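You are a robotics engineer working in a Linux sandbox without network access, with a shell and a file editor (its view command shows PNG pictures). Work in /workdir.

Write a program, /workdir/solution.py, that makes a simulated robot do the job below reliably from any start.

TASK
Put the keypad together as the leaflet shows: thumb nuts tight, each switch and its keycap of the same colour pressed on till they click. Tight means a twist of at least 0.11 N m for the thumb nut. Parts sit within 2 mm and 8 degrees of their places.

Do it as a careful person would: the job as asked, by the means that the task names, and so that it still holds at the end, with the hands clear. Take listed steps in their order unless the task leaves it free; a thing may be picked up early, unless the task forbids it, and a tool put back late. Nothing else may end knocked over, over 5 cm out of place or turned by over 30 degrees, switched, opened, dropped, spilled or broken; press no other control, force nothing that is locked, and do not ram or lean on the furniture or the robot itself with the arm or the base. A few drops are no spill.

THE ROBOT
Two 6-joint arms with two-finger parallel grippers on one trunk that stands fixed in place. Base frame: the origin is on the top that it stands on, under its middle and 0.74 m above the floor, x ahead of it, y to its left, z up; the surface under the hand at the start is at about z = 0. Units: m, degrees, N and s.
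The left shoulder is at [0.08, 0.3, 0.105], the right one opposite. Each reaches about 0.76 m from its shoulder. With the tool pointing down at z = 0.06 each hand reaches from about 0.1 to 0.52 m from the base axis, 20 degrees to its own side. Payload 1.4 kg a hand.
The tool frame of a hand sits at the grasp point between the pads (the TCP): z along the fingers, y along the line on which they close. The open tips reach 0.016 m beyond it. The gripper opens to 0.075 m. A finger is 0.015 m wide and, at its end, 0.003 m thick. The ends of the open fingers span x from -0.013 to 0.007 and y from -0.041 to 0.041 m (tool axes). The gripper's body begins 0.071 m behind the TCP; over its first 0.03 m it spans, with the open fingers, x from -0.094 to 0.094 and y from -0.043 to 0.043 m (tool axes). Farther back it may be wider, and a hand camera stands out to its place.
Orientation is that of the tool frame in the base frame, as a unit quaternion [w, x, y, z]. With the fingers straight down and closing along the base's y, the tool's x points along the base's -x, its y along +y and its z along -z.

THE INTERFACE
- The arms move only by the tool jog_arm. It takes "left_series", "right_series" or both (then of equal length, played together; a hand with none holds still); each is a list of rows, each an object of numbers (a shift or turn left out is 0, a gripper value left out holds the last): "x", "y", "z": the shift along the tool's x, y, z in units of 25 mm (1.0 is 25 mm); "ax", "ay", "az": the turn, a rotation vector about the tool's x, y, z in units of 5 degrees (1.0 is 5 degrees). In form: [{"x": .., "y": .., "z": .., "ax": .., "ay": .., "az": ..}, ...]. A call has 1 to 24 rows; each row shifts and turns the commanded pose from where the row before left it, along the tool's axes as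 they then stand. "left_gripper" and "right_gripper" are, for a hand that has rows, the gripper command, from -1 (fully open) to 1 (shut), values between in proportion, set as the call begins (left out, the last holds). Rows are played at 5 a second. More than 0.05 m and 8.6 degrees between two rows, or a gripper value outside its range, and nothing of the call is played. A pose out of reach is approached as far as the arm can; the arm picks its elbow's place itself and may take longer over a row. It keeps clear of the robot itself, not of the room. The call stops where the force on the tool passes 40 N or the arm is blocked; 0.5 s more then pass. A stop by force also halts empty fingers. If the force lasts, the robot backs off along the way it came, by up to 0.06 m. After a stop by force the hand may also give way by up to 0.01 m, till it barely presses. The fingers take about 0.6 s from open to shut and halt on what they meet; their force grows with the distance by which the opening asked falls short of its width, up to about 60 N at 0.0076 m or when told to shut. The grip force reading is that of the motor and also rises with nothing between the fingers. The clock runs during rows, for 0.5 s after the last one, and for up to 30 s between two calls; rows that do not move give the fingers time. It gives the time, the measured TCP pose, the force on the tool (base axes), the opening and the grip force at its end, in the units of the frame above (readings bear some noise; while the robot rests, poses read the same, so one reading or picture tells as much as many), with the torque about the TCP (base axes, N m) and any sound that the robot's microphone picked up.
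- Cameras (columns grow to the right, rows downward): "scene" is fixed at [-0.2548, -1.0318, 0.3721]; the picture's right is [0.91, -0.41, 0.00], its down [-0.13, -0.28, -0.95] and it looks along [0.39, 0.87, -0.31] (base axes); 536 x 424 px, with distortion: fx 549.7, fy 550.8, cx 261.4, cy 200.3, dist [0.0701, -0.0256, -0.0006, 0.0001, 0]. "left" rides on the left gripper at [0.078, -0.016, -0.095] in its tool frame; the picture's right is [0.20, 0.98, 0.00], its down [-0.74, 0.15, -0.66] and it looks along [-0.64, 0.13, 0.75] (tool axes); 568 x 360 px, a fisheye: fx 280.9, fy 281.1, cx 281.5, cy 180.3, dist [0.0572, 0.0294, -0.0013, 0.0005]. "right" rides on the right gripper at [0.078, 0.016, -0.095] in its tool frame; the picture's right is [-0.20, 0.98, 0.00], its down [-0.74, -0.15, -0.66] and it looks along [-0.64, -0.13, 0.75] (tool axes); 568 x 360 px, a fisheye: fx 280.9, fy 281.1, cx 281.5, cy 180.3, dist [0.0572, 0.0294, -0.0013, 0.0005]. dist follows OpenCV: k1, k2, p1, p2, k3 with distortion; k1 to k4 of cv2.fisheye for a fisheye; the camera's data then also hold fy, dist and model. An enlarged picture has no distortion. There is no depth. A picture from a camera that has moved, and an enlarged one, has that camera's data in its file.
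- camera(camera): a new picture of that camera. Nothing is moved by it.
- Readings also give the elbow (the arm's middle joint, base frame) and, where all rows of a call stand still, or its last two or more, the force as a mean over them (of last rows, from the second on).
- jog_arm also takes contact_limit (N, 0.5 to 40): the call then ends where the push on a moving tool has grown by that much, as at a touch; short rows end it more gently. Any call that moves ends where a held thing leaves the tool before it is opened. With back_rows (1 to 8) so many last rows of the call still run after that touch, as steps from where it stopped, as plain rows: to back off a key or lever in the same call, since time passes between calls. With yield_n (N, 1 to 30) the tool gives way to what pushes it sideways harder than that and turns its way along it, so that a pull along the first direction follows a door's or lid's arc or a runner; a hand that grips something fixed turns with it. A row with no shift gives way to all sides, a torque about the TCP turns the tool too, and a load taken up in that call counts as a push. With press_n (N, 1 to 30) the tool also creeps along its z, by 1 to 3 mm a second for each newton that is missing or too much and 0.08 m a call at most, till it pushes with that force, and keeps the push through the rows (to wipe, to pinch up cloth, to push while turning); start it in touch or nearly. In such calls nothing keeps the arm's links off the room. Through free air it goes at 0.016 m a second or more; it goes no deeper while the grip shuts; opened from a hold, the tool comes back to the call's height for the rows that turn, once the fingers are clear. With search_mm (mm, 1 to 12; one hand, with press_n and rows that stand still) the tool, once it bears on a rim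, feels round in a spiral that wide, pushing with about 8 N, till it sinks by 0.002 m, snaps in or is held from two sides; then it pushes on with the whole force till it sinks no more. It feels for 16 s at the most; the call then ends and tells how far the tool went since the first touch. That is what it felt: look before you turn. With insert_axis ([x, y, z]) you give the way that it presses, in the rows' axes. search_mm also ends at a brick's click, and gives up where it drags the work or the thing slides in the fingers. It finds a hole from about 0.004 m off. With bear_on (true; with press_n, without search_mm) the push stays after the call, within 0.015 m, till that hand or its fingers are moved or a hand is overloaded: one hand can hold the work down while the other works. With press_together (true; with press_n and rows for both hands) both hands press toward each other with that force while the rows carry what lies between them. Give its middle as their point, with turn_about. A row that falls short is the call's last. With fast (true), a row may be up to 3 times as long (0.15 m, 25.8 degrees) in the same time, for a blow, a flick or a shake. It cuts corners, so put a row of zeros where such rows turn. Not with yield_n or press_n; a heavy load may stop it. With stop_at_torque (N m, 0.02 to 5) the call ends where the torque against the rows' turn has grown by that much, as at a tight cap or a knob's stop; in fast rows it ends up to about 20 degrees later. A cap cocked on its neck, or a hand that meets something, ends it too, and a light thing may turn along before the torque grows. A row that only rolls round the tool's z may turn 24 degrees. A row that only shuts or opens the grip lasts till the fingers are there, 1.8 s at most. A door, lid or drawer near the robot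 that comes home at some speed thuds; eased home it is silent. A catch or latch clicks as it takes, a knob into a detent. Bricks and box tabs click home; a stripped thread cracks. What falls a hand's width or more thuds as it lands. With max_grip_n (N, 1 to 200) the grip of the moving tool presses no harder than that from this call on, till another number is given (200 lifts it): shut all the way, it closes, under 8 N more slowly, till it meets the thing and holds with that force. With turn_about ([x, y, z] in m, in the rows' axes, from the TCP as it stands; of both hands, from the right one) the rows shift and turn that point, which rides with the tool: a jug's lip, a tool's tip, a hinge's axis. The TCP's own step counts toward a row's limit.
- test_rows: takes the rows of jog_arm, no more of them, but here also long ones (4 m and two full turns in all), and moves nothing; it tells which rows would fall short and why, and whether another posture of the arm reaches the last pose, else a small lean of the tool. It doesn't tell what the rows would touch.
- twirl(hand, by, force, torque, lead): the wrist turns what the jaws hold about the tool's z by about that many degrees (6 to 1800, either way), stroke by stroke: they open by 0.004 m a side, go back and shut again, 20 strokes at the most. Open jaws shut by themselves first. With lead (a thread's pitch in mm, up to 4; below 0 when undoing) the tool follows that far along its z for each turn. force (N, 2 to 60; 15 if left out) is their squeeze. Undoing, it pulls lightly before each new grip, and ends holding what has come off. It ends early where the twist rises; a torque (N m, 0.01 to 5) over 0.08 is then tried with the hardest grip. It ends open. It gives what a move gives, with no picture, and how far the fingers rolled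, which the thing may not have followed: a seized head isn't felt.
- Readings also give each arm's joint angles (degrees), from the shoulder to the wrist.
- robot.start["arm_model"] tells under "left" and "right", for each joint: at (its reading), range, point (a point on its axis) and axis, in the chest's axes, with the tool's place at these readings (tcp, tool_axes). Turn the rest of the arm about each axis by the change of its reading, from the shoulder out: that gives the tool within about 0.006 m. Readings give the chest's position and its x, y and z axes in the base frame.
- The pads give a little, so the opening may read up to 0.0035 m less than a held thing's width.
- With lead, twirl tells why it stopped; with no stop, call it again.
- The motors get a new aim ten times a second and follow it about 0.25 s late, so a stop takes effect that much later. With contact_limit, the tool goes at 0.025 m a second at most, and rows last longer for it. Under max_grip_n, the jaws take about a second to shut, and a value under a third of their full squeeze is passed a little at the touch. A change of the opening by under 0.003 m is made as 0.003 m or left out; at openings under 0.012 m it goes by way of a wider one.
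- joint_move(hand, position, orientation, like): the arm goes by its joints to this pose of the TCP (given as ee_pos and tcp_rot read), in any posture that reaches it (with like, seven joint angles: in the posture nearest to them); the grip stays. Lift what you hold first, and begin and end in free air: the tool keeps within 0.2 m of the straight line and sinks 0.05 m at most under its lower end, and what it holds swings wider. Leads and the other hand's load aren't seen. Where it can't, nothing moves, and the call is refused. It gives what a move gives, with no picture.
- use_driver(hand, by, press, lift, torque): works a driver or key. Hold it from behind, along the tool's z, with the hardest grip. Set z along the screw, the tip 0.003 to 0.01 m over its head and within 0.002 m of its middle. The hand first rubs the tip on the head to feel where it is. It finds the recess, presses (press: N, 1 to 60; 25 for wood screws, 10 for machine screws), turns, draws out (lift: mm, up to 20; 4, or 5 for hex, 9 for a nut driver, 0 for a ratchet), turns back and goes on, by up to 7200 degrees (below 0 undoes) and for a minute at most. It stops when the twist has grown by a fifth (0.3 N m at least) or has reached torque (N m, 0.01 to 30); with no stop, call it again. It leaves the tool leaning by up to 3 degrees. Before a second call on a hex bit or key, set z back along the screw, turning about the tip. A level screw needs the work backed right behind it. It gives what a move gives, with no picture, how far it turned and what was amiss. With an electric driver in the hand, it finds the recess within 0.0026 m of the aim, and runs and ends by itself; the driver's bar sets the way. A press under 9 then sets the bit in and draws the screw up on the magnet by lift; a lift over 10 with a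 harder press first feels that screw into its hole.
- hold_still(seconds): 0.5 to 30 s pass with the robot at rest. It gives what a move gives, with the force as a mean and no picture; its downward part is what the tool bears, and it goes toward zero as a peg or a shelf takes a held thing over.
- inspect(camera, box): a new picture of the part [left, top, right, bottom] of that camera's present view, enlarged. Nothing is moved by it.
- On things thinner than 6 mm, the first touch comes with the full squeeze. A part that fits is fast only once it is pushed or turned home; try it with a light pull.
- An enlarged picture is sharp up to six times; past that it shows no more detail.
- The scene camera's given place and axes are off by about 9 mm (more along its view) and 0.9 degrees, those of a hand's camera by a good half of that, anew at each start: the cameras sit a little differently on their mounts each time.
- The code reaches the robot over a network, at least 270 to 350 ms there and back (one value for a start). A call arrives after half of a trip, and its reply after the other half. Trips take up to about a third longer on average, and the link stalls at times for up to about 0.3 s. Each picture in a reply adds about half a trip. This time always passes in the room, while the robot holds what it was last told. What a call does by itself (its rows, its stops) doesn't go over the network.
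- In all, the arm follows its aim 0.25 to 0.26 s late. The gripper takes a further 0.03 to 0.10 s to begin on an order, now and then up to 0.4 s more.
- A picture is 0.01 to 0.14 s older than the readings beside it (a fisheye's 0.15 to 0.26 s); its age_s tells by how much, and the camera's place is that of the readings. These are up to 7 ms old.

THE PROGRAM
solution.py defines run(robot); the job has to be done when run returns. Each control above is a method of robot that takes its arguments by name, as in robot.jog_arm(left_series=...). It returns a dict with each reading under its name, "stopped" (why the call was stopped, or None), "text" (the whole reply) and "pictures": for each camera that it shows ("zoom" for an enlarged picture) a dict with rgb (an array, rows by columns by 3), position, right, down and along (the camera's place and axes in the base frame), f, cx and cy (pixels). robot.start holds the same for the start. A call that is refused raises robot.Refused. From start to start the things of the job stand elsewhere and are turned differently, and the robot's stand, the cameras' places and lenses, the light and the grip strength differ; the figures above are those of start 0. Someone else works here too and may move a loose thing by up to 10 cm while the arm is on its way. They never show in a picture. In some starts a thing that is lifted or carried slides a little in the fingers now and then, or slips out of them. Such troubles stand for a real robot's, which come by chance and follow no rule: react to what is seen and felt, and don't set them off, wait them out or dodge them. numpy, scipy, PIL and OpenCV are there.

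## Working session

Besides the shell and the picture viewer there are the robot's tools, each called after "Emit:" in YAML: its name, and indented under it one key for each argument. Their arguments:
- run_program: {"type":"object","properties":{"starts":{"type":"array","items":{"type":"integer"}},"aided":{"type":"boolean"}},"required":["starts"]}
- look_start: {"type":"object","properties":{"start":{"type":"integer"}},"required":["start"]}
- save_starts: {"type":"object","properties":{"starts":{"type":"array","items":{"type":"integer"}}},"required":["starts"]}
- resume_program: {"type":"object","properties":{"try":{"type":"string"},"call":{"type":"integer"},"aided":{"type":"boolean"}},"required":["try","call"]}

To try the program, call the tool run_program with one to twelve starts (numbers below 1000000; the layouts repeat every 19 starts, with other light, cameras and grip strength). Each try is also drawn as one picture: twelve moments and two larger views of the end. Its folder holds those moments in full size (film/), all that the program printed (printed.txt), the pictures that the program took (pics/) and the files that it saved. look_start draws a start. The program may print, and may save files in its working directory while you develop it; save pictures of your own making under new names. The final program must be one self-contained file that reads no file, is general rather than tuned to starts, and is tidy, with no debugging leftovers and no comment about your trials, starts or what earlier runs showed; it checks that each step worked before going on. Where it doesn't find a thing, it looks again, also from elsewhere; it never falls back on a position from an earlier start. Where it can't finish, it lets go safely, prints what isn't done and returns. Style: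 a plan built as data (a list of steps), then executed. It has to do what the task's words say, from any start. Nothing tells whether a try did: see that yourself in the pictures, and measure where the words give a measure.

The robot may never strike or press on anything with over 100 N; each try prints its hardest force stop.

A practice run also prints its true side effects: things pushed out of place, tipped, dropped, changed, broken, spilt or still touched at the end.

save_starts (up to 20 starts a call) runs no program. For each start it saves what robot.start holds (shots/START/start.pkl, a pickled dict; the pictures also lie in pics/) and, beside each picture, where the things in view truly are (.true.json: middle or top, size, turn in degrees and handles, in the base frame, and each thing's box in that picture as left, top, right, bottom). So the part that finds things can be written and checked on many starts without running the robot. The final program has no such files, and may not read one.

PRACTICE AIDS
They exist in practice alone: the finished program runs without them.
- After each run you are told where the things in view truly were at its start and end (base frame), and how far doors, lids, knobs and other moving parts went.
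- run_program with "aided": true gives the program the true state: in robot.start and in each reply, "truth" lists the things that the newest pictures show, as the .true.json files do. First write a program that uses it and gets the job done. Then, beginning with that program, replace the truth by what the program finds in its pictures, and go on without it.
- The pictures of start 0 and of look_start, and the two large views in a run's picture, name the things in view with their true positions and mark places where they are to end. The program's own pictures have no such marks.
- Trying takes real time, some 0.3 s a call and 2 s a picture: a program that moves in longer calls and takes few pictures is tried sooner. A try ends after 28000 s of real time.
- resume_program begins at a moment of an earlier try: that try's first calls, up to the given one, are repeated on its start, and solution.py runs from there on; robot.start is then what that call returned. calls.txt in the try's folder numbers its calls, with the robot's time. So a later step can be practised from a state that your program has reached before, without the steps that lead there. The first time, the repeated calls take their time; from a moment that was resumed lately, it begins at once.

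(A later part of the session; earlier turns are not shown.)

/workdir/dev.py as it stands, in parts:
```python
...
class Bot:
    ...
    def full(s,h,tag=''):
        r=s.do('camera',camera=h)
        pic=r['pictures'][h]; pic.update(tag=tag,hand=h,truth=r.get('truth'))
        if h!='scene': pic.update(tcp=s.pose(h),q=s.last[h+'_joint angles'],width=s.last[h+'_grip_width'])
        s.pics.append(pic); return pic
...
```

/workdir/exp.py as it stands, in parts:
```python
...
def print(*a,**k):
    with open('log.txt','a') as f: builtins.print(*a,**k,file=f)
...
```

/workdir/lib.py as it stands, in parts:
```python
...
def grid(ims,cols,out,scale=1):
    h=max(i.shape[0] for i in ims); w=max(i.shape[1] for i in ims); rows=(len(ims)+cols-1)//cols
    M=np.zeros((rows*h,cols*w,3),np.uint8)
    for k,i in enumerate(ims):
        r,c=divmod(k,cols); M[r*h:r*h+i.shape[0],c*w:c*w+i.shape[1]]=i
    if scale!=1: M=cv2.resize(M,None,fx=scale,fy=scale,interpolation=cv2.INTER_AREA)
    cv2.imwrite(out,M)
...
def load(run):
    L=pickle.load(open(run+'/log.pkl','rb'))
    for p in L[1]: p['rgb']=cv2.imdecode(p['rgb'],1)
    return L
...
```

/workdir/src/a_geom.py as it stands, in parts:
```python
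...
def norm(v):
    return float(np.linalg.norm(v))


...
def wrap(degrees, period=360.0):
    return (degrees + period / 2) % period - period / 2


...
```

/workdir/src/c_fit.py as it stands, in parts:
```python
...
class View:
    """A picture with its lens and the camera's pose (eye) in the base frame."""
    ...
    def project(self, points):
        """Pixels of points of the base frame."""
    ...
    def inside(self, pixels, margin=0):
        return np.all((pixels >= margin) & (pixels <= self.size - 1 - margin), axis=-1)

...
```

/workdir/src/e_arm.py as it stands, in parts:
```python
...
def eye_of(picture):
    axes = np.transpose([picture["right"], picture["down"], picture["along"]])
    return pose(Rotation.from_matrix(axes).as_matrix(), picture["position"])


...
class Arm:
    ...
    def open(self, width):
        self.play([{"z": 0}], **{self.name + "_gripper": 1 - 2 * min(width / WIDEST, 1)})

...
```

View /workdir/v/a.png

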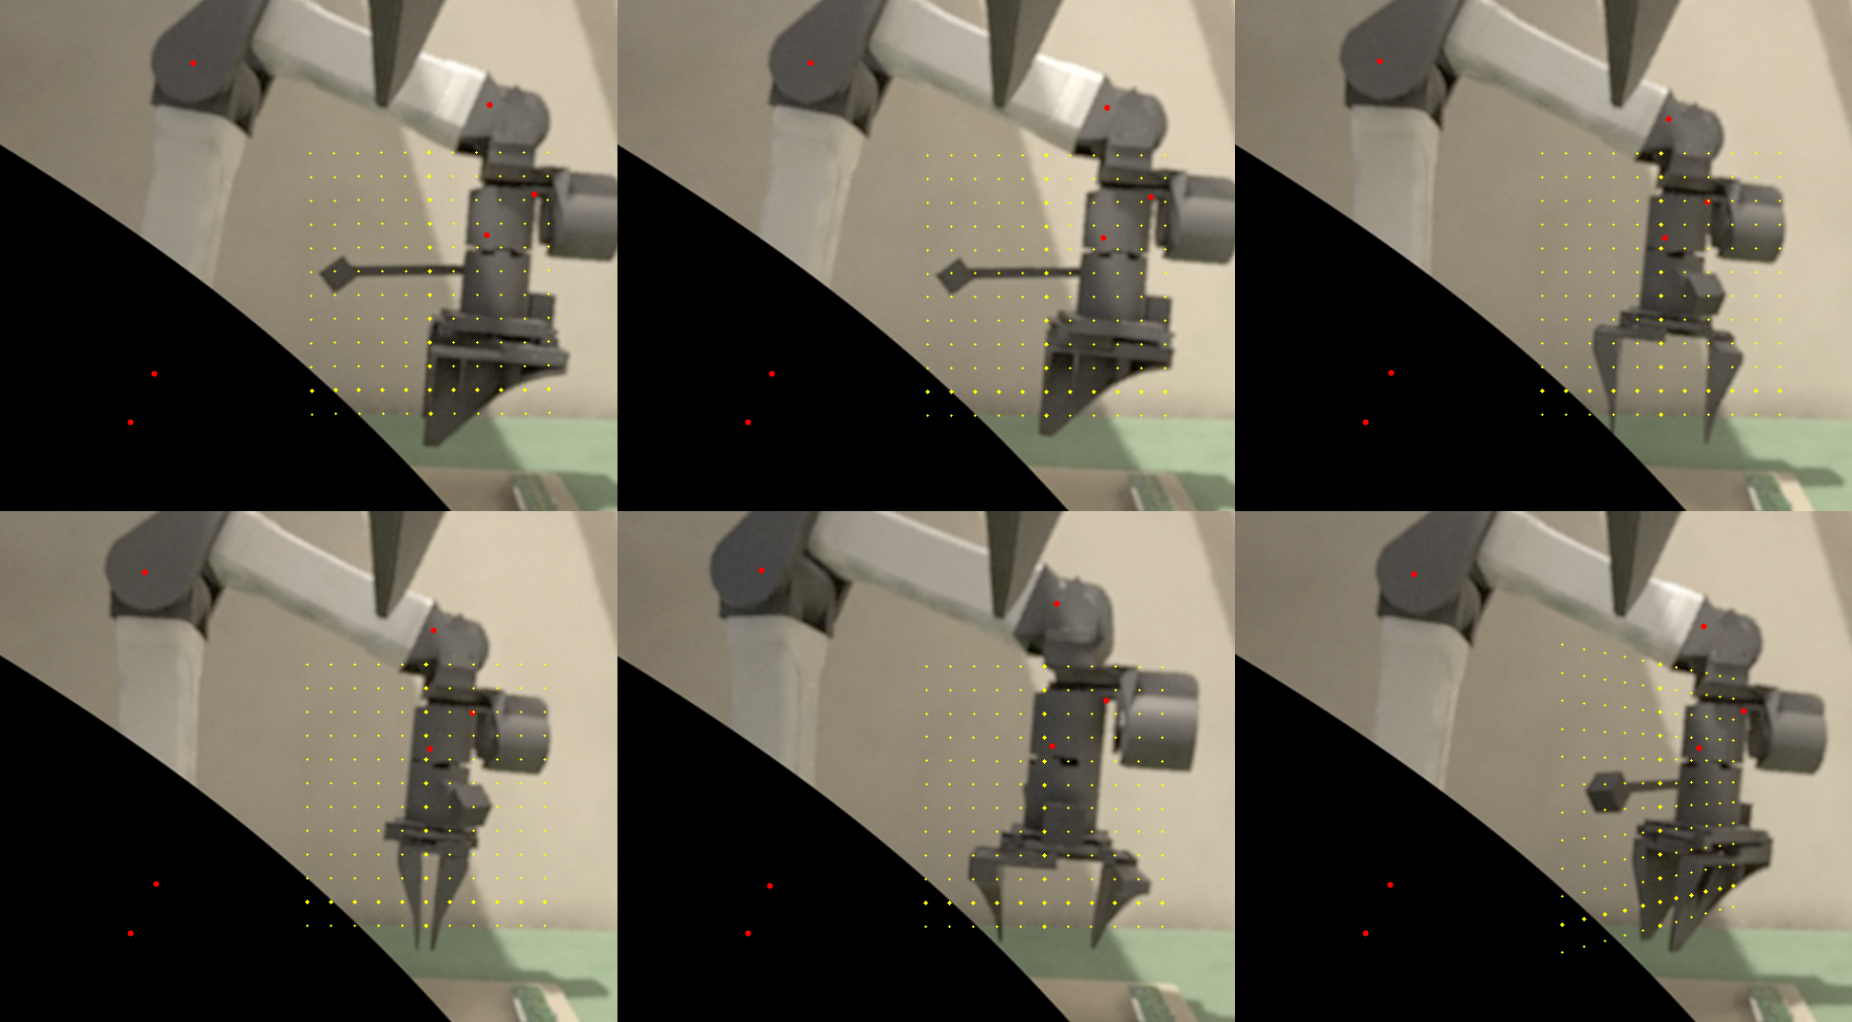

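```bash
cd /workdir && cat runs/008_start2/solution.py && cat dev.py | head -80 && python3 - <<'E'
from lib import *
L=load('runs/008_start2'); print(len(L),len(L[1])); 
for p in L[1][:3]+L[1][-2:]: print({k:(v if k not in('rgb','truth') else '..') for k,v in p.items()})
print([p['tag'] for p in L[1]])
E
```

```text
import sys; sys.path.insert(0,'/workdir')
from dev import *
def run(robot):
    b=Bot(robot); H=('left','right'); SG={'left':1,'right':-1}
    truth={}
    def note(r):
        for t in r.get('truth') or []:
            k=t['name']+(str(np.round(t['centre'][:2],1)) if t['name']=='thumb nut' else '')
            truth[k]=t
    note(robot.start)
    def cyl(h,az,r,z,roll):
        return np.array([0.06+r*np.cos(np.radians(az)),SG[h]*(0.3+r*np.sin(np.radians(az))),z]),Rz(SG[h]*(az+roll))@DOWN
    state={}
    for h in H:
        p,R=b.pose(h); az=np.degrees(np.arctan2(SG[h]*p[1]-0.3,p[0]-0.06))
        state[h]=np.array([az,np.hypot(p[0]-0.06,SG[h]*p[1]-0.3),p[2],SG[h]*np.degrees(np.arctan2(-R[1,0],-R[0,0]))-az])
    def go(goal):
        n=max(int(max(np.abs(np.array(goal[h])-state[h]).max()/5,3)) for h in goal); S={}
        for h in goal:
            rows=[]; p0,R0=b.cmd[h]
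            for i in range(1,n+1):
                p,R=cyl(h,*(state[h]+(np.array(goal[h])-state[h])*i/n))
                d=R0.T@(p-p0)/0.025; a=np.degrees(Rot.from_matrix(R0.T@R).as_rotvec())/5
                rows.append(dict(zip(('x','y','z','ax','ay','az'),map(float,[*d,*a])))); p0,R0=p,R
            b.cmd[h]=(p0,R0); state[h]=np.array(goal[h],float); S[h]=rows
        for i in range(0,n,24):
            r=b.do('jog_arm',**{h+'_series':S[h][i:i+24] for h in goal})
            if r['stopped'] or 'out of reach' in r['text']: print(r['text'])
    go({h:[state[h][0],0.27,0.15,0] for h in H})
    for w in (0.07,0.02):
        b.do('jog_arm',left_series=[{'z':0}],right_series=[{'z':0}],left_gripper=1-2*w/0.075,right_gripper=1-2*w/0.075)
        for h in H:
            p,R=b.pose(h)
            for y in ((-w/2,w/2) if w>0.03 else (0,)): b.zoom(h,p+R@[0,y,0.008],55,'fing')
    b.do('jog_arm',left_series=[{'z':0}],right_series=[{'z':0}],left_gripper=0.9,right_gripper=0.9)
    go({h:[state[h][0],0.27,0.15,-90] for h in H})
    azs=[-72,-37,-2,33,68,100]; cnt={}
    for i in range(6):
        go({'left':[azs[5-i],0.27,0.15,-90],'right':[azs[i],0.27,0.15,-90]})
        for h in H:
            pic=b.full(h,'survey'); note(pic)
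            for k,t in truth.items():
                u=project(pic,t['centre'])[0]; d=np.linalg.norm(np.array(t['centre'])-pic['position'])
                if not(15<u[0]<553 and 20<u[1]<330) or d>0.47: continue
                if u[1]>130 and abs(u[0]-284)<(u[1]-110)*0.8: continue
                if t['size'][0]>0.03:
                    if cnt.get((k,h),0)>=2: continue
                    z=b.zoom(h,t['centre'],int(t['size'][0]/d*150+30),t['name']); cnt[k,h]=cnt.get((k,h),0)+1
                else:
                    if cnt.get((k,h),0)>=1: continue
                    z=b.zoom(h,t['centre'],47,t['name']); cnt[k,h]=1
                z['thing']=t
    # close views
    go({h:[0,0.27,0.13,0] for h in H})
    rng=np.random.default_rng(int(abs(robot.start['left_ee_pos'][2])*1e4))
    for h in H:
        L=[t for t in truth.values() if t['size'][0]<0.03 and 0.17<np.hypot(t['centre'][0]-0.06,SG[h]*t['centre'][1]-0.3)<0.41 and SG[h]*t['centre'][1]>-0.02 and t['centre'][0]>0.14]
        L.sort(key=lambda t:-t['tilt']+rng.random())
        for t in L[:4]:
            P=np.array(t['centre']); az=np.degrees(np.arctan2(SG[h]*P[1]-0.3,P[0]-0.06)); r=np.hypot(P[0]-0.06,SG[h]*P[1]-0.3)
            roll=rng.uniform(-80,80); R=Rz(SG[h]*(az+roll))@DOWN; p=P+R@[0.022,0,0]
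            g=[np.degrees(np.arctan2(SG[h]*p[1]-0.3,p[0]-0.06)),np.hypot(p[0]-0.06,SG[h]*p[1]-0.3),0.085,roll]
            go({h:g}); g[2]=0.055; go({h:g})
            z=b.zoom(h,P,60,t['name']); z['thing']=t; z['close']=True
            g[2]=0.085; go({h:g})
        go({h:[20,0.27,0.13,0]})
    for p in b.pics: p['rgb']=cv2.imencode('.png',p['rgb'])[1]
    pickle.dump((b.log,b.pics,truth,{k:v for k,v in robot.start.items() if k!='pictures'},b.base),open('log.pkl','wb'))
    print(len(truth),'things',len(b.pics),'pictures')
import numpy as np, cv2, pickle, sys
sys.path.insert(0,'/workdir')
from kin import Chain, rv, Rot
DOWN=np.diag([-1,1,-1.])
def Rz(d): return rv([0,0,np.radians(d)])
def Ry(d): return rv([0,np.radians(d),0])
def q2R(q): return Rot.from_quat(list(q[1:])+[q[0]]).as_matrix()
def R2q(R):
    q=Rot.from_matrix(R).as_quat(); return [float(q[3])]+[float(x) for x in q[:3]]
def project(pic,P):
    P=np.atleast_2d(P)-pic['position']
    x,y,z=P@pic['right'],P@pic['down'],P@pic['along']
    if pic.get('model')=='fisheye':
        r=np.hypot(x,y)+1e-12; th=np.arctan2(r,z); k=pic['dist']
        d=th*(1+k[0]*th**2+k[1]*th**4+k[2]*th**6+k[3]*th**8)/r
        return np.c_[pic['f']*x*d+pic['cx'],pic['fy']*y*d+pic['cy']]
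    return np.c_[pic['f']*x/z+pic['cx'],pic.get('fy',pic['f'])*y/z+pic['cy']]
class Bot:
    def __init__(s,robot):
        s.r=robot; s.last=robot.start; s.log=[]; s.pics=[]
        s.cmd={h:s.pose(h) for h in ('left','right')}
        s.base={h:dict(robot.start['pictures'][h]) for h in ('left','right')} if 'pictures' in robot.start and 'left' in robot.start['pictures'] else None
        s.mount={}
        for h in ('left','right'):
            p,R=s.pose(h); b=s.base[h]
            s.mount[h]=(R.T@(b['position']-p),R.T@np.array([b['right'],b['down'],b['along']]).T)
    def pose(s,h): return np.array(s.last[h+'_ee_pos']),q2R(s.last[h+'_tcp_rot'])
    def do(s,name,**k):
        r=getattr(s.r,name)(**k)
        if 'left_ee_pos' in r: s.last=r
        s.log.append((name,k,{a:b for a,b in r.items() if a!='pictures'}))
        return r
    def jm(s,h,p,R):
        r=s.do('joint_move',hand=h,position=[float(x) for x in p],orientation=R2q(R)); s.cmd[h]=(np.array(p,float),R); return r
    def to(s,h,p,R=None,step=0.03,still=0,**k):
        p0,R0=s.cmd[h]; p=np.array(p,float); R=R0 if R is None else R
        w=Rot.from_matrix(R0.T@R).as_rotvec()
        n=int(max(1,np.ceil(np.linalg.norm(p-p0)/step),np.ceil(np.degrees(np.linalg.norm(w))/8)))
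        rows=[]
        for i in range(n):
            d=(R0@rv(w*i/n)).T@(p-p0)/n/0.025; a=np.degrees(w)/n/5
            rows.append(dict(x=d[0],y=d[1],z=d[2],ax=a[0],ay=a[1],az=a[2]))
        rows+=[{'z':0}]*still
        for i in range(0,len(rows),24):
            r=s.do('jog_arm',**{h+'_series':[{a:float(b) for a,b in x.items()} for x in rows[i:i+24]]},**k)
        s.cmd[h]=(p,R)
        if r['stopped']: print('STOPPED',r['stopped'])
        return r
    def grip(s,h,w,**k):
        return s.do('jog_arm',**{h+'_series':[{'z':0}],h+'_gripper':float(np.clip(1-2*w/0.075,-1,1))},**k)
    def cam(s,h):
        p,R=s.pose(h); c=dict(s.base[h]); t,M=s.mount[h]; A=R@M
        c.update(position=p+R@t,right=A[:,0],down=A[:,1],along=A[:,2]); return c
    def zoom(s,h,P,half,tag=''):
        u=project(s.cam(h),P)[0]
        u=np.clip(u,[half,half],[568-half,360-half])
        r=s.do('inspect',camera=h,box=[int(u[0]-half),int(u[1]-half),int(u[0]+half),int(u[1]+half)])
        pic=r['pictures']['zoom']; pic.update(tag=tag,hand=h,tcp=s.pose(h),q=s.last[h+'_joint angles'],width=s.last[h+'_grip_width'],truth=r.get('truth')); s.pics.append(pic); return pic
    def full(s,h,tag=''):
        r=s.do('camera',camera=h)
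        pic=r['pictures'][h]; pic.update(tag=tag,hand=h,truth=r.get('truth'))
        if h!='scene': pic.update(tcp=s.pose(h),q=s.last[h+'_joint angles'],width=s.last[h+'_grip_width'])
        s.pics.append(pic); return pic
    def save(s):
        pickle.dump((s.log,s.pics),open('log.pkl','wb'))
    def show(s,h,msg=''):
        r=s.last
        print(msg,r['t'],r[h+'_ee_pos'],r[h+'_tcp_rot'],r[h+'_joint angles'],'F',r[h+'_ft_force'],'w',r[h+'_grip_width'],r[h+'_gripper_force'],r['stopped'],{k:v for k,v in r.items() if not k.startswith(('left_','right_','chest','left joints','right joints')) and k not in('text','t','stopped','pictures','truth')})
def views(b,h,name,P,yaws,half,z=0.05,tilts=(0,),hz=0.08):
    P=np.array(P); sg=1 if h=='left' else -1
    az=np.degrees(np.arctan2(P[1]-0.3*sg,P[0]-0.06))
    for y in yaws:
      for t in tilts:
        R=Rz(az+y)@Ry(-t)@DOWN
        c=np.array([0.078,-0.016*sg,-0.095]); d=np.array([0.005,0,0.016])-c; d/=np.linalg.norm(d)
        dw=R@d; cw=R@c
        k=(z+cw[2]-P[2])/-dw[2]
        p=P-k*dw-cw
        b.to(h,[*b.cmd[h][0][:2],hz]); b.to(h,[p[0],p[1],hz],R); b.to(h,p,R)
        pic=b.zoom(h,P,half,name); pic['P']=P
5 51
{'position': array([0.25, 0.28, 0.25]), 'right': array([-0.19,  0.98, -0.  ]), 'down': array([0.74, 0.15, 0.66]), 'along': array([ 0.64,  0.13, -0.75]), 'f': 1305.3, 'cx': 668.1, 'cy': 454.4, 'age_s': 0.218, 'rgb': '..', 'tag': 'fing', 'hand': 'left', 'tcp': (array([0.33, 0.3 , 0.15]), array([[-1.  ,  0.01, -0.  ],
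       [ 0.01,  1.  , -0.  ],
       [-0.  , -0.  , -1.  ]])), 'q': [0.6, 9.4, 0.0, 88.8, 81.8, 89.9, 0.0], 'width': 0.07, 'truth': '..'}
{'position': array([0.25, 0.28, 0.25]), 'right': array([-0.19,  0.98, -0.  ]), 'down': array([0.74, 0.15, 0.66]), 'along': array([ 0.65,  0.13, -0.75]), 'f': 1341.1, 'cx': -69.7, 'cy': 332.3, 'age_s': 0.225, 'rgb': '..', 'tag': 'fing', 'hand': 'left', 'tcp': (array([0.33, 0.3 , 0.15]), array([[-1.  ,  0.01, -0.  ],
       [ 0.01,  1.  , -0.  ],
       [-0.  , -0.  , -1.  ]])), 'q': [0.6, 9.4, 0.0, 88.8, 81.8, 89.9, 0.0], 'width': 0.07, 'truth': '..'}
{'position': array([ 0.25, -0.28,  0.24]), 'right': array([0.19, 0.98, 0.  ]), 'down': array([ 0.74, -0.15,  0.66]), 'along': array([ 0.64, -0.12, -0.75]), 'f': 1345.3, 'cx': 637.5, 'cy': 306.3, 'age_s': 0.208, 'rgb': '..', 'tag': 'fing', 'hand': 'right', 'tcp': (array([ 0.33, -0.3 ,  0.15]), array([[-1.  , -0.01, -0.  ],
       [-0.01,  1.  ,  0.  ],
       [-0.  ,  0.  , -1.  ]])), 'q': [0.4, 8.8, 0.0, 89.9, 81.3, 89.9, -0.1], 'width': 0.07, 'truth': '..'}
{'position': array([ 0.06, -0.  ,  0.15]), 'right': array([0.15, 0.99, 0.  ]), 'down': array([ 0.75, -0.12,  0.65]), 'along': array([ 0.65, -0.1 , -0.76]), 'f': 1275.2, 'cx': 281.3, 'cy': 429.1, 'age_s': 0.236, 'rgb': '..', 'tag': 'purple keycap', 'hand': 'right', 'tcp': (array([ 0.14, -0.01,  0.06]), array([[-1.  , -0.05, -0.  ],
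       [-0.05,  1.  ,  0.  ],
       [ 0.  ,  0.  , -1.  ]])), 'q': [65.9, 11.3, 0.0, 107.8, 60.8, 89.8, 63.1], 'width': 0.0032, 'truth': '..', 'thing': {'name': 'purple keycap', 'centre': [0.166, -0.017, 0.006], 'size': [0.018, 0.018, 0.012], 'yaw': 84.0, 'tilt': 0, 'foot_top_z': [0.0, 0.012]}, 'close': True}
{'position': array([ 0.3 , -0.22,  0.15]), 'right': array([0.94, 0.33, 0.  ]), 'down': array([ 0.25, -0.71,  0.66]), 'along': array([ 0.22, -0.62, -0.75]), 'f': 1275.2, 'cx': 276.7, 'cy': 429.1, 'age_s': 0.222, 'rgb': '..', 'tag': 'orange keycap', 'hand': 'right', 'tcp': (array([ 0.33, -0.29,  0.06]), array([[-0.52,  0.86,  0.  ],
       [ 0.86,  0.52, -0.  ],
       [-0.01,  0.  , -1.  ]])), 'q': [-5.7, 6.5, 0.0, 113.5, 59.6, 90.2, 53.1], 'width': 0.0032, 'truth': '..', 'thing': {'name': 'orange keycap', 'centre': [0.338, -0.312, 0.006], 'size': [0.018, 0.018, 0.012], 'yaw': 57.0, 'tilt': 0, 'foot_top_z': [0.0, 0.012]}, 'close': True}
['fing', 'fing', 'fing', 'fing', 'fing', 'fing', 'survey', 'red switch', 'survey', 'thumb nut', 'yellow switch', 'purple switch', 'yellow keycap', 'blue keycap', 'purple keycap', 'survey', 'thumb nut', 'yellow switch', 'survey', 'keypad case', 'thumb nut', 'orange switch', 'red keycap', 'survey', 'green switch', 'blue switch', 'survey', 'orange keycap', 'green keycap', 'survey', 'circuit board', 'orange switch', 'purple switch', 'survey', 'survey', 'keypad case', 'switch plate', 'thumb nut', 'red keycap', 'survey', 'survey', 'green keycap', 'blue keycap', 'purple keycap', 'survey', 'purple keycap', 'thumb nut', 'green switch', 'orange switch', 'purple keycap', 'orange keycap']
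```

```bash
cd /workdir && cat > t14.py <<'E'
from lib import *
ims=[]
for s in (2,4,15,12):
    L=load(f'runs/008_start{s}'); g=0.002
    xs=np.arange(0.85,-0.15,-g); ys=np.arange(0.85,-0.85,-g)
    P=np.stack(np.broadcast_arrays(xs[:,None],ys[None],np.array(0.)),-1); M=np.zeros(P.shape,np.uint8); best=np.full(P.shape[:2],9.)
    for p in L[1]:
        if p['tag']!='survey': continue
        v=View(p,eye_of(p)); u=v.project(P); im=cv2.remap(v.rgb,np.float32(u),None,cv2.INTER_LINEAR)
        ok=v.inside(u,2)&~((u[...,1]>150)&(np.abs(u[...,0]-284)<(u[...,1]-130)*0.7+10))
        d=np.linalg.norm(P-v.eye[:3,3],axis=-1); f=im.astype(float)+3; gr=np.log(f[...,1]**2/f[...,0]/f[...,2])
        ok&=d<best; M[ok]=im[ok]; best[ok]=d[ok]
    ims.append(np.uint8(255*(M[:,:,::-1]/255.)**0.7))
grid(ims,2,'v/a.png')
E
python3 t14.py
```

```text
(no output)
```

View /workdir/v/a.png

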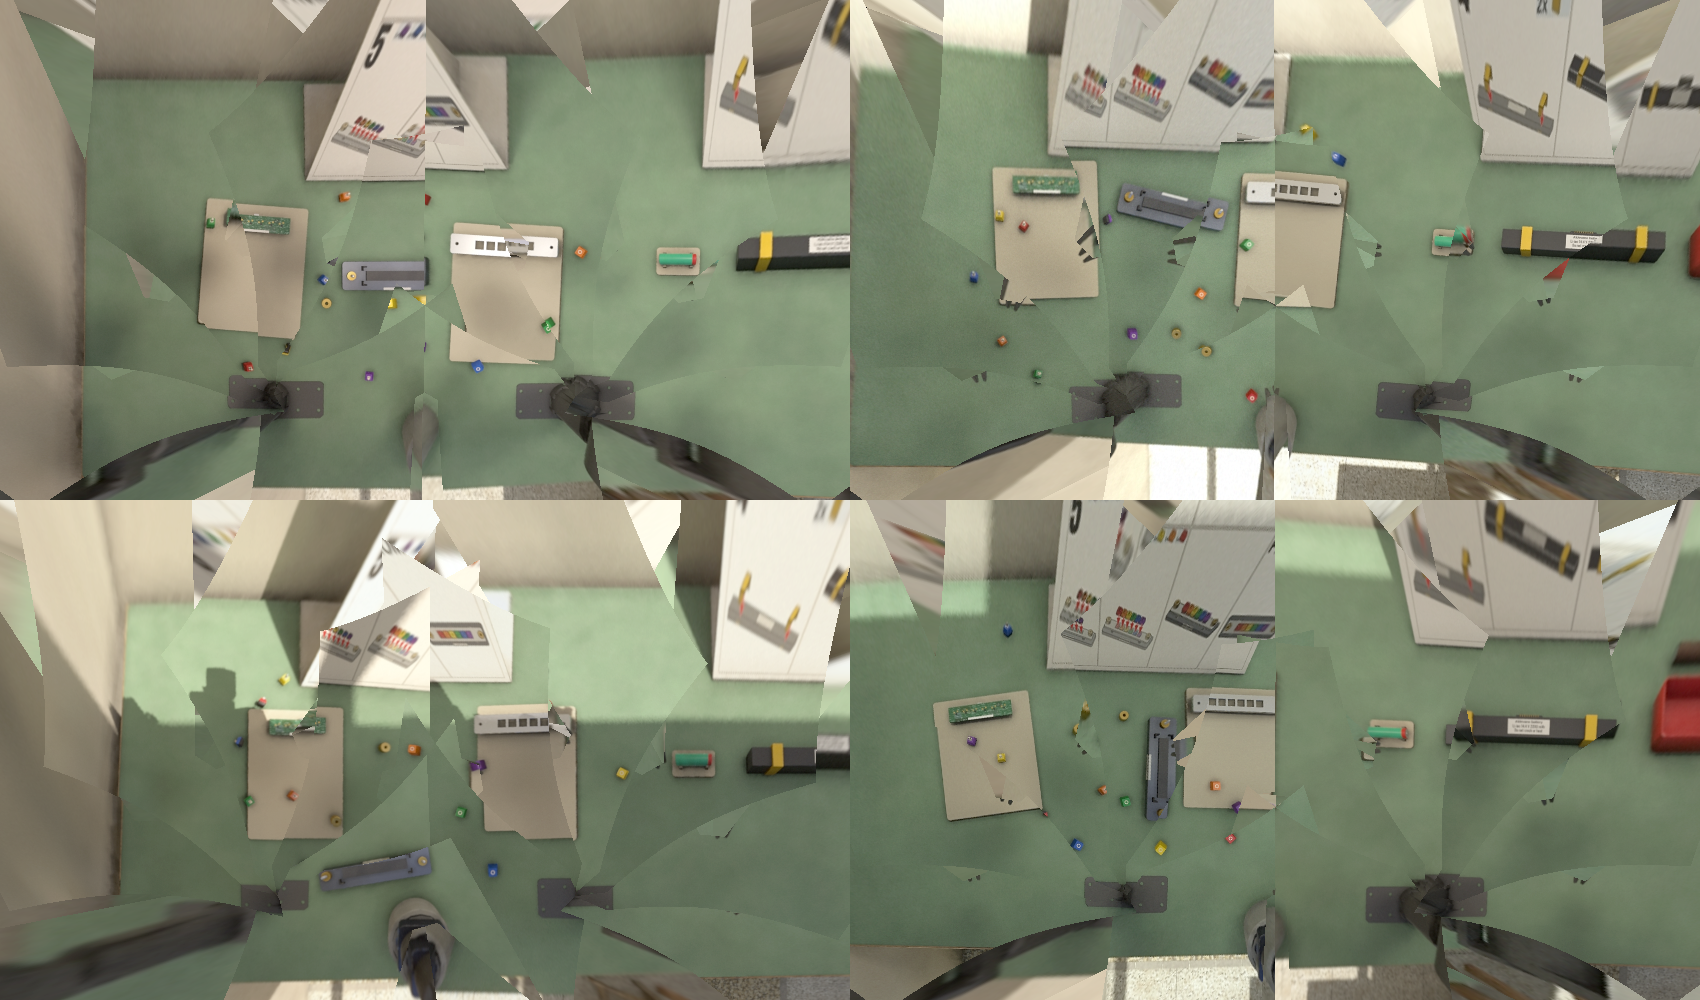

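Emit:
save_starts:
  starts: [19,20,21,22,23,24,25,26,27,28,29,30,31,32,33,34,35,36,37,38]

```text
shots/19: start.pkl, pics/000_scene.true.json, pics/000_right.true.json, pics/000_left.true.json
shots/20: start.pkl, pics/000_scene.true.json, pics/000_right.true.json, pics/000_left.true.json
shots/21: start.pkl, pics/000_scene.true.json, pics/000_right.true.json, pics/000_left.true.json
shots/22: start.pkl, pics/000_scene.true.json, pics/000_right.true.json, pics/000_left.true.json
shots/23: start.pkl, pics/000_scene.true.json, pics/000_right.true.json, pics/000_left.true.json
shots/24: start.pkl, pics/000_scene.true.json, pics/000_right.true.json, pics/000_left.true.json
shots/25: start.pkl, pics/000_scene.true.json, pics/000_right.true.json, pics/000_left.true.json
shots/26: start.pkl, pics/000_scene.true.json, pics/000_right.true.json, pics/000_left.true.json
shots/27: start.pkl, pics/000_scene.true.json, pics/000_right.true.json, pics/000_left.true.json
shots/28: start.pkl, pics/000_scene.true.json, pics/000_right.true.json, pics/000_left.true.json
shots/29: start.pkl, pics/000_scene.true.json, pics/000_right.true.json, pics/000_left.true.json
shots/30: start.pkl, pics/000_scene.true.json, pics/000_right.true.json, pics/000_left.true.json
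shots/31: start.pkl, pics/000_scene.true.json, pics/000_right.true.json, pics/000_left.true.json
shots/32: start.pkl, pics/000_scene.true.json, pics/000_right.true.json, pics/000_left.true.json
shots/33: start.pkl, pics/000_scene.true.json, pics/000_right.true.json, pics/000_left.true.json
shots/34: start.pkl, pics/000_scene.true.json, pics/000_right.true.json, pics/000_left.true.json
shots/35: start.pkl, pics/000_scene.true.json, pics/000_right.true.json, pics/000_left.true.json
shots/36: start.pkl, pics/000_scene.true.json, pics/000_right.true.json, pics/000_left.true.json
shots/37: start.pkl, pics/000_scene.true.json, pics/000_right.true.json, pics/000_left.true.json
shots/38: start.pkl, pics/000_scene.true.json, pics/000_right.true.json, pics/000_left.true.json
```

```bash
cd /workdir && cat > t15.py <<'E'
from lib import *
import json,collections
H=collections.defaultdict(list)
for s in range(39):
    st=pickle.load(open(f'shots/{s}/start.pkl','rb')); line=f'{s}'
    for cam in ('left','right'):
        p=st['pictures'][cam]; rgb=p['rgb']; f=cv2.GaussianBlur(rgb,(0,0),1).astype(np.float32)+3; gr=np.log(f[...,1]**2/f[...,0]/f[...,2])
        hsv=cv2.cvtColor(rgb.astype(np.float32)/255,cv2.COLOR_RGB2HSV)
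        top=gr[:150]; g=top[top>0.3]; sat=hsv[:150,:,1][(top<0.2)&(hsv[:150,:,2]>0.35)]
        line+=' | %s green %s  other %s sat %s'%(cam,np.percentile(g,[3,50,97]) if len(g) else None,np.percentile(top[top<0.3],[50,90]),np.percentile(sat,[50,97]))
        for t in json.load(open(glob.glob(f'shots/{s}/pics/*{cam}*.true.json')[0]))['things']:
            if 'box' in t and t['size'][0]<0.03 and t['name']!='cell':
                l,tp,r,b=t['box']; c=hsv[max(tp,0):b,max(l,0):r].reshape(-1,3)
                if len(c)<150 or tp>170: continue
                c=c[np.argsort(-c[:,1]*c[:,2]**0.3)[:len(c)//5]]; h=np.median(wrap(c[:,0]-150)+150)
                H[t['name'].split()[0]].append((h,np.median(c[:,1]),np.median(c[:,2])))
    print(line)
for k,v in H.items(): print(k,len(v),np.percentile(v,[0,5,50,95,100],axis=0).T.round(2).tolist())
E
python3 t15.py
```

```text
0 | left green [0.45 0.49 0.55]  other [0.11 0.16] sat [0.29 0.3 ] | right green [0.41 0.48 0.52]  other [0.07 0.11] sat [0.22 0.31]
1 | left green [0.43 0.48 0.53]  other [0.11 0.12] sat [0.25 0.27] | right green [0.41 0.45 0.48]  other [0.07 0.09] sat [0.3  0.33]
2 | left green [0.42 0.47 0.74]  other [0.09 0.11] sat [0.31 0.33] | right green [0.44 0.48 0.51]  other [0.1  0.14] sat [0.27 0.64]
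3 | left green [0.46 0.51 0.59]  other [0.14 0.15] sat [0.24 0.26] | right green [0.45 0.49 0.53]  other [0.1  0.14] sat [0.21 0.28]
4 | left green [0.38 0.5  0.55]  other [0.14 0.16] sat [0.27 0.29] | right green [0.44 0.51 0.97]  other [0.13 0.18] sat [0.28 0.32]
5 | left green [0.37 0.44 0.48]  other [0.06 0.09] sat [0.21 0.23] | right green [0.38 0.42 0.81]  other [0.05 0.11] sat [0.19 0.24]
6 | left green [0.41 0.47 0.51]  other [0.1  0.12] sat [0.19 0.21] | right green [0.41 0.46 0.91]  other [0.08 0.12] sat [0.18 0.22]
7 | left green [0.45 0.5  0.56]  other [0.12 0.14] sat [0.24 0.26] | right green [0.38 0.48 0.53]  other [0.1  0.13] sat [0.23 0.27]
8 | left green [0.4  0.44 0.48]  other [0.07 0.08] sat [0.4  0.41] | right green [0.38 0.43 0.49]  other [0.06 0.09] sat [0.36 0.38]
9 | left green [0.43 0.49 0.64]  other [0.12 0.14] sat [0.32 0.34] | right green [0.42 0.47 0.5 ]  other [0.1  0.12] sat [0.31 0.33]
10 | left green [0.44 0.51 0.77]  other [0.14 0.16] sat [0.34 0.37] | right green [0.45 0.51 0.55]  other [0.11 0.15] sat [0.2  0.35]
11 | left green [0.41 0.5  0.72]  other [0.13 0.15] sat [0.29 0.32] | right green [0.4  0.44 0.65]  other [0.07 0.09] sat [0.33 0.34]
12 | left green [0.51 0.55 0.6 ]  other [0.17 0.2 ] sat [0.27 0.32] | right green [0.44 0.5  0.91]  other [0.05 0.19] sat [0.29 0.71]
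13 | left green [0.42 0.49 0.65]  other [0.12 0.14] sat [0.31 0.32] | right green [0.45 0.5  0.62]  other [0.12 0.14] sat [0.27 0.32]
14 | left green [0.49 0.54 0.59]  other [0.16 0.18] sat [0.24 0.28] | right green [0.46 0.51 0.55]  other [0.14 0.16] sat [0.36 0.39]
15 | left green [0.42 0.5  0.76]  other [0.12 0.15] sat [0.31 0.33] | right green [0.44 0.49 0.53]  other [0.08 0.13] sat [0.17 0.61]
16 | left green [0.48 0.52 0.6 ]  other [0.14 0.16] sat [0.29 0.3 ] | right green [0.44 0.5  0.55]  other [0.13 0.15] sat [0.26 0.3 ]
17 | left green [0.37 0.45 0.78]  other [0.08 0.11] sat [0.27 0.3 ] | right green [0.4  0.46 0.86]  other [0.07 0.13] sat [0.22 0.26]
18 | left green [0.43 0.48 0.62]  other [0.09 0.11] sat [0.23 0.26] | right green [0.38 0.41 0.47]  other [0.05 0.07] sat [0.29 0.33]
19 | left green [0.41 0.47 0.55]  other [0.11 0.15] sat [0.33 0.37] | right green [0.41 0.48 0.53]  other [0.06 0.11] sat [0.16 0.32]
20 | left green [0.36 0.41 0.46]  other [0.06 0.12] sat [0.08 0.22] | right green [0.38 0.42 0.46]  other [0.06 0.07] sat [0.15 0.17]
21 | left green [0.43 0.5  0.81]  other [0.12 0.15] sat [0.27 0.29] | right green [0.42 0.46 0.5 ]  other [0.07 0.14] sat [0.27 0.63]
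22 | left green [0.43 0.47 0.55]  other [0.08 0.1 ] sat [0.24 0.26] | right green [0.46 0.5  0.54]  other [0.12 0.15] sat [0.14 0.2 ]
23 | left green [0.38 0.48 0.54]  other [0.1  0.13] sat [0.29 0.32] | right green [0.41 0.47 0.91]  other [0.09 0.15] sat [0.26 0.31]
24 | left green [0.38 0.49 0.53]  other [0.12 0.13] sat [0.29 0.31] | right green [0.45 0.51 0.96]  other [0.13 0.16] sat [0.3  0.34]
25 | left green [0.38 0.44 0.49]  other [0.05 0.09] sat [0.18 0.21] | right green [0.41 0.46 0.86]  other [0.07 0.12] sat [0.15 0.21]
26 | left green [0.47 0.54 0.6 ]  other [0.14 0.18] sat [0.3  0.32] | right green [0.38 0.5  0.57]  other [0.11 0.14] sat [0.31 0.35]
27 | left green [0.47 0.53 0.57]  other [0.14 0.16] sat [0.23 0.25] | right green [0.42 0.48 0.53]  other [0.11 0.13] sat [0.19 0.22]
28 | left green [0.43 0.48 0.64]  other [0.1  0.12] sat [0.3  0.31] | right green [0.43 0.49 0.52]  other [0.1  0.12] sat [0.26 0.28]
29 | left green [0.44 0.5  0.77]  other [0.12 0.14] sat [0.34 0.35] | right green [0.43 0.48 0.52]  other [0.08 0.12] sat [0.27 0.36]
30 | left green [0.4  0.47 0.57]  other [0.11 0.13] sat [0.32 0.39] | right green [0.44 0.51 0.77]  other [0.13 0.15] sat [0.26 0.28]
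31 | left green [0.47 0.51 0.55]  other [0.13 0.16] sat [0.31 0.34] | right green [0.47 0.55 0.91]  other [0.09 0.21] sat [0.29 0.74]
32 | left green [0.45 0.55 0.73]  other [0.17 0.19] sat [0.3  0.32] | right green [0.46 0.53 0.62]  other [0.14 0.16] sat [0.3  0.35]
33 | left green [0.46 0.53 0.57]  other [0.14 0.21] sat [0.26 0.28] | right green [0.43 0.47 0.5 ]  other [0.09 0.1 ] sat [0.33 0.37]
34 | left green [0.4  0.47 0.71]  other [0.09 0.12] sat [0.16 0.18] | right green [0.4  0.44 0.49]  other [0.06 0.1 ] sat [0.16 0.22]
35 | left green [0.44 0.48 0.57]  other [0.1  0.12] sat [0.29 0.31] | right green [0.44 0.48 0.53]  other [0.1  0.12] sat [0.26 0.29]
36 | left green [0.38 0.45 0.76]  other [0.08 0.11] sat [0.24 0.27] | right green [0.41 0.47 0.9 ]  other [0.08 0.13] sat [0.21 0.26]
37 | left green [0.43 0.48 0.62]  other [0.09 0.11] sat [0.2  0.24] | right green [0.41 0.46 0.51]  other [0.08 0.1 ] sat [0.22 0.27]
38 | left green [0.47 0.52 0.56]  other [0.13 0.16] sat [0.24 0.27] | right green [0.42 0.5  0.54]  other [0.06 0.13] sat [0.15 0.29]
yellow 48 [[36.0, 38.3, 47.95, 120.0, 132.86], [0.21, 0.23, 0.8, 0.93, 0.94], [0.23, 0.33, 0.45, 0.68, 0.99]]
purple 33 [[30.0, 36.02, 271.84, 283.26, 289.32], [0.23, 0.26, 0.58, 0.65, 0.69], [0.21, 0.22, 0.38, 0.69, 0.71]]
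thumb 49 [[32.61, 35.54, 41.28, 101.01, 105.0], [0.19, 0.26, 0.56, 0.76, 0.78], [0.19, 0.27, 0.49, 0.76, 0.84]]
green 48 [[36.28, 38.29, 110.52, 127.65, 130.82], [0.2, 0.23, 0.35, 0.7, 0.73], [0.19, 0.24, 0.42, 0.64, 0.8]]
red 58 [[-4.58, 1.42, 5.58, 124.05, 133.33], [0.21, 0.23, 0.76, 0.85, 0.9], [0.28, 0.32, 0.45, 0.71, 0.79]]
orange 47 [[18.84, 21.41, 23.41, 102.54, 130.22], [0.22, 0.24, 0.83, 0.91, 0.94], [0.29, 0.33, 0.54, 0.87, 0.95]]
blue 56 [[30.43, 37.75, 123.84, 227.12, 229.52], [0.22, 0.23, 0.32, 0.8, 0.81], [0.22, 0.23, 0.44, 0.79, 0.92]]
```

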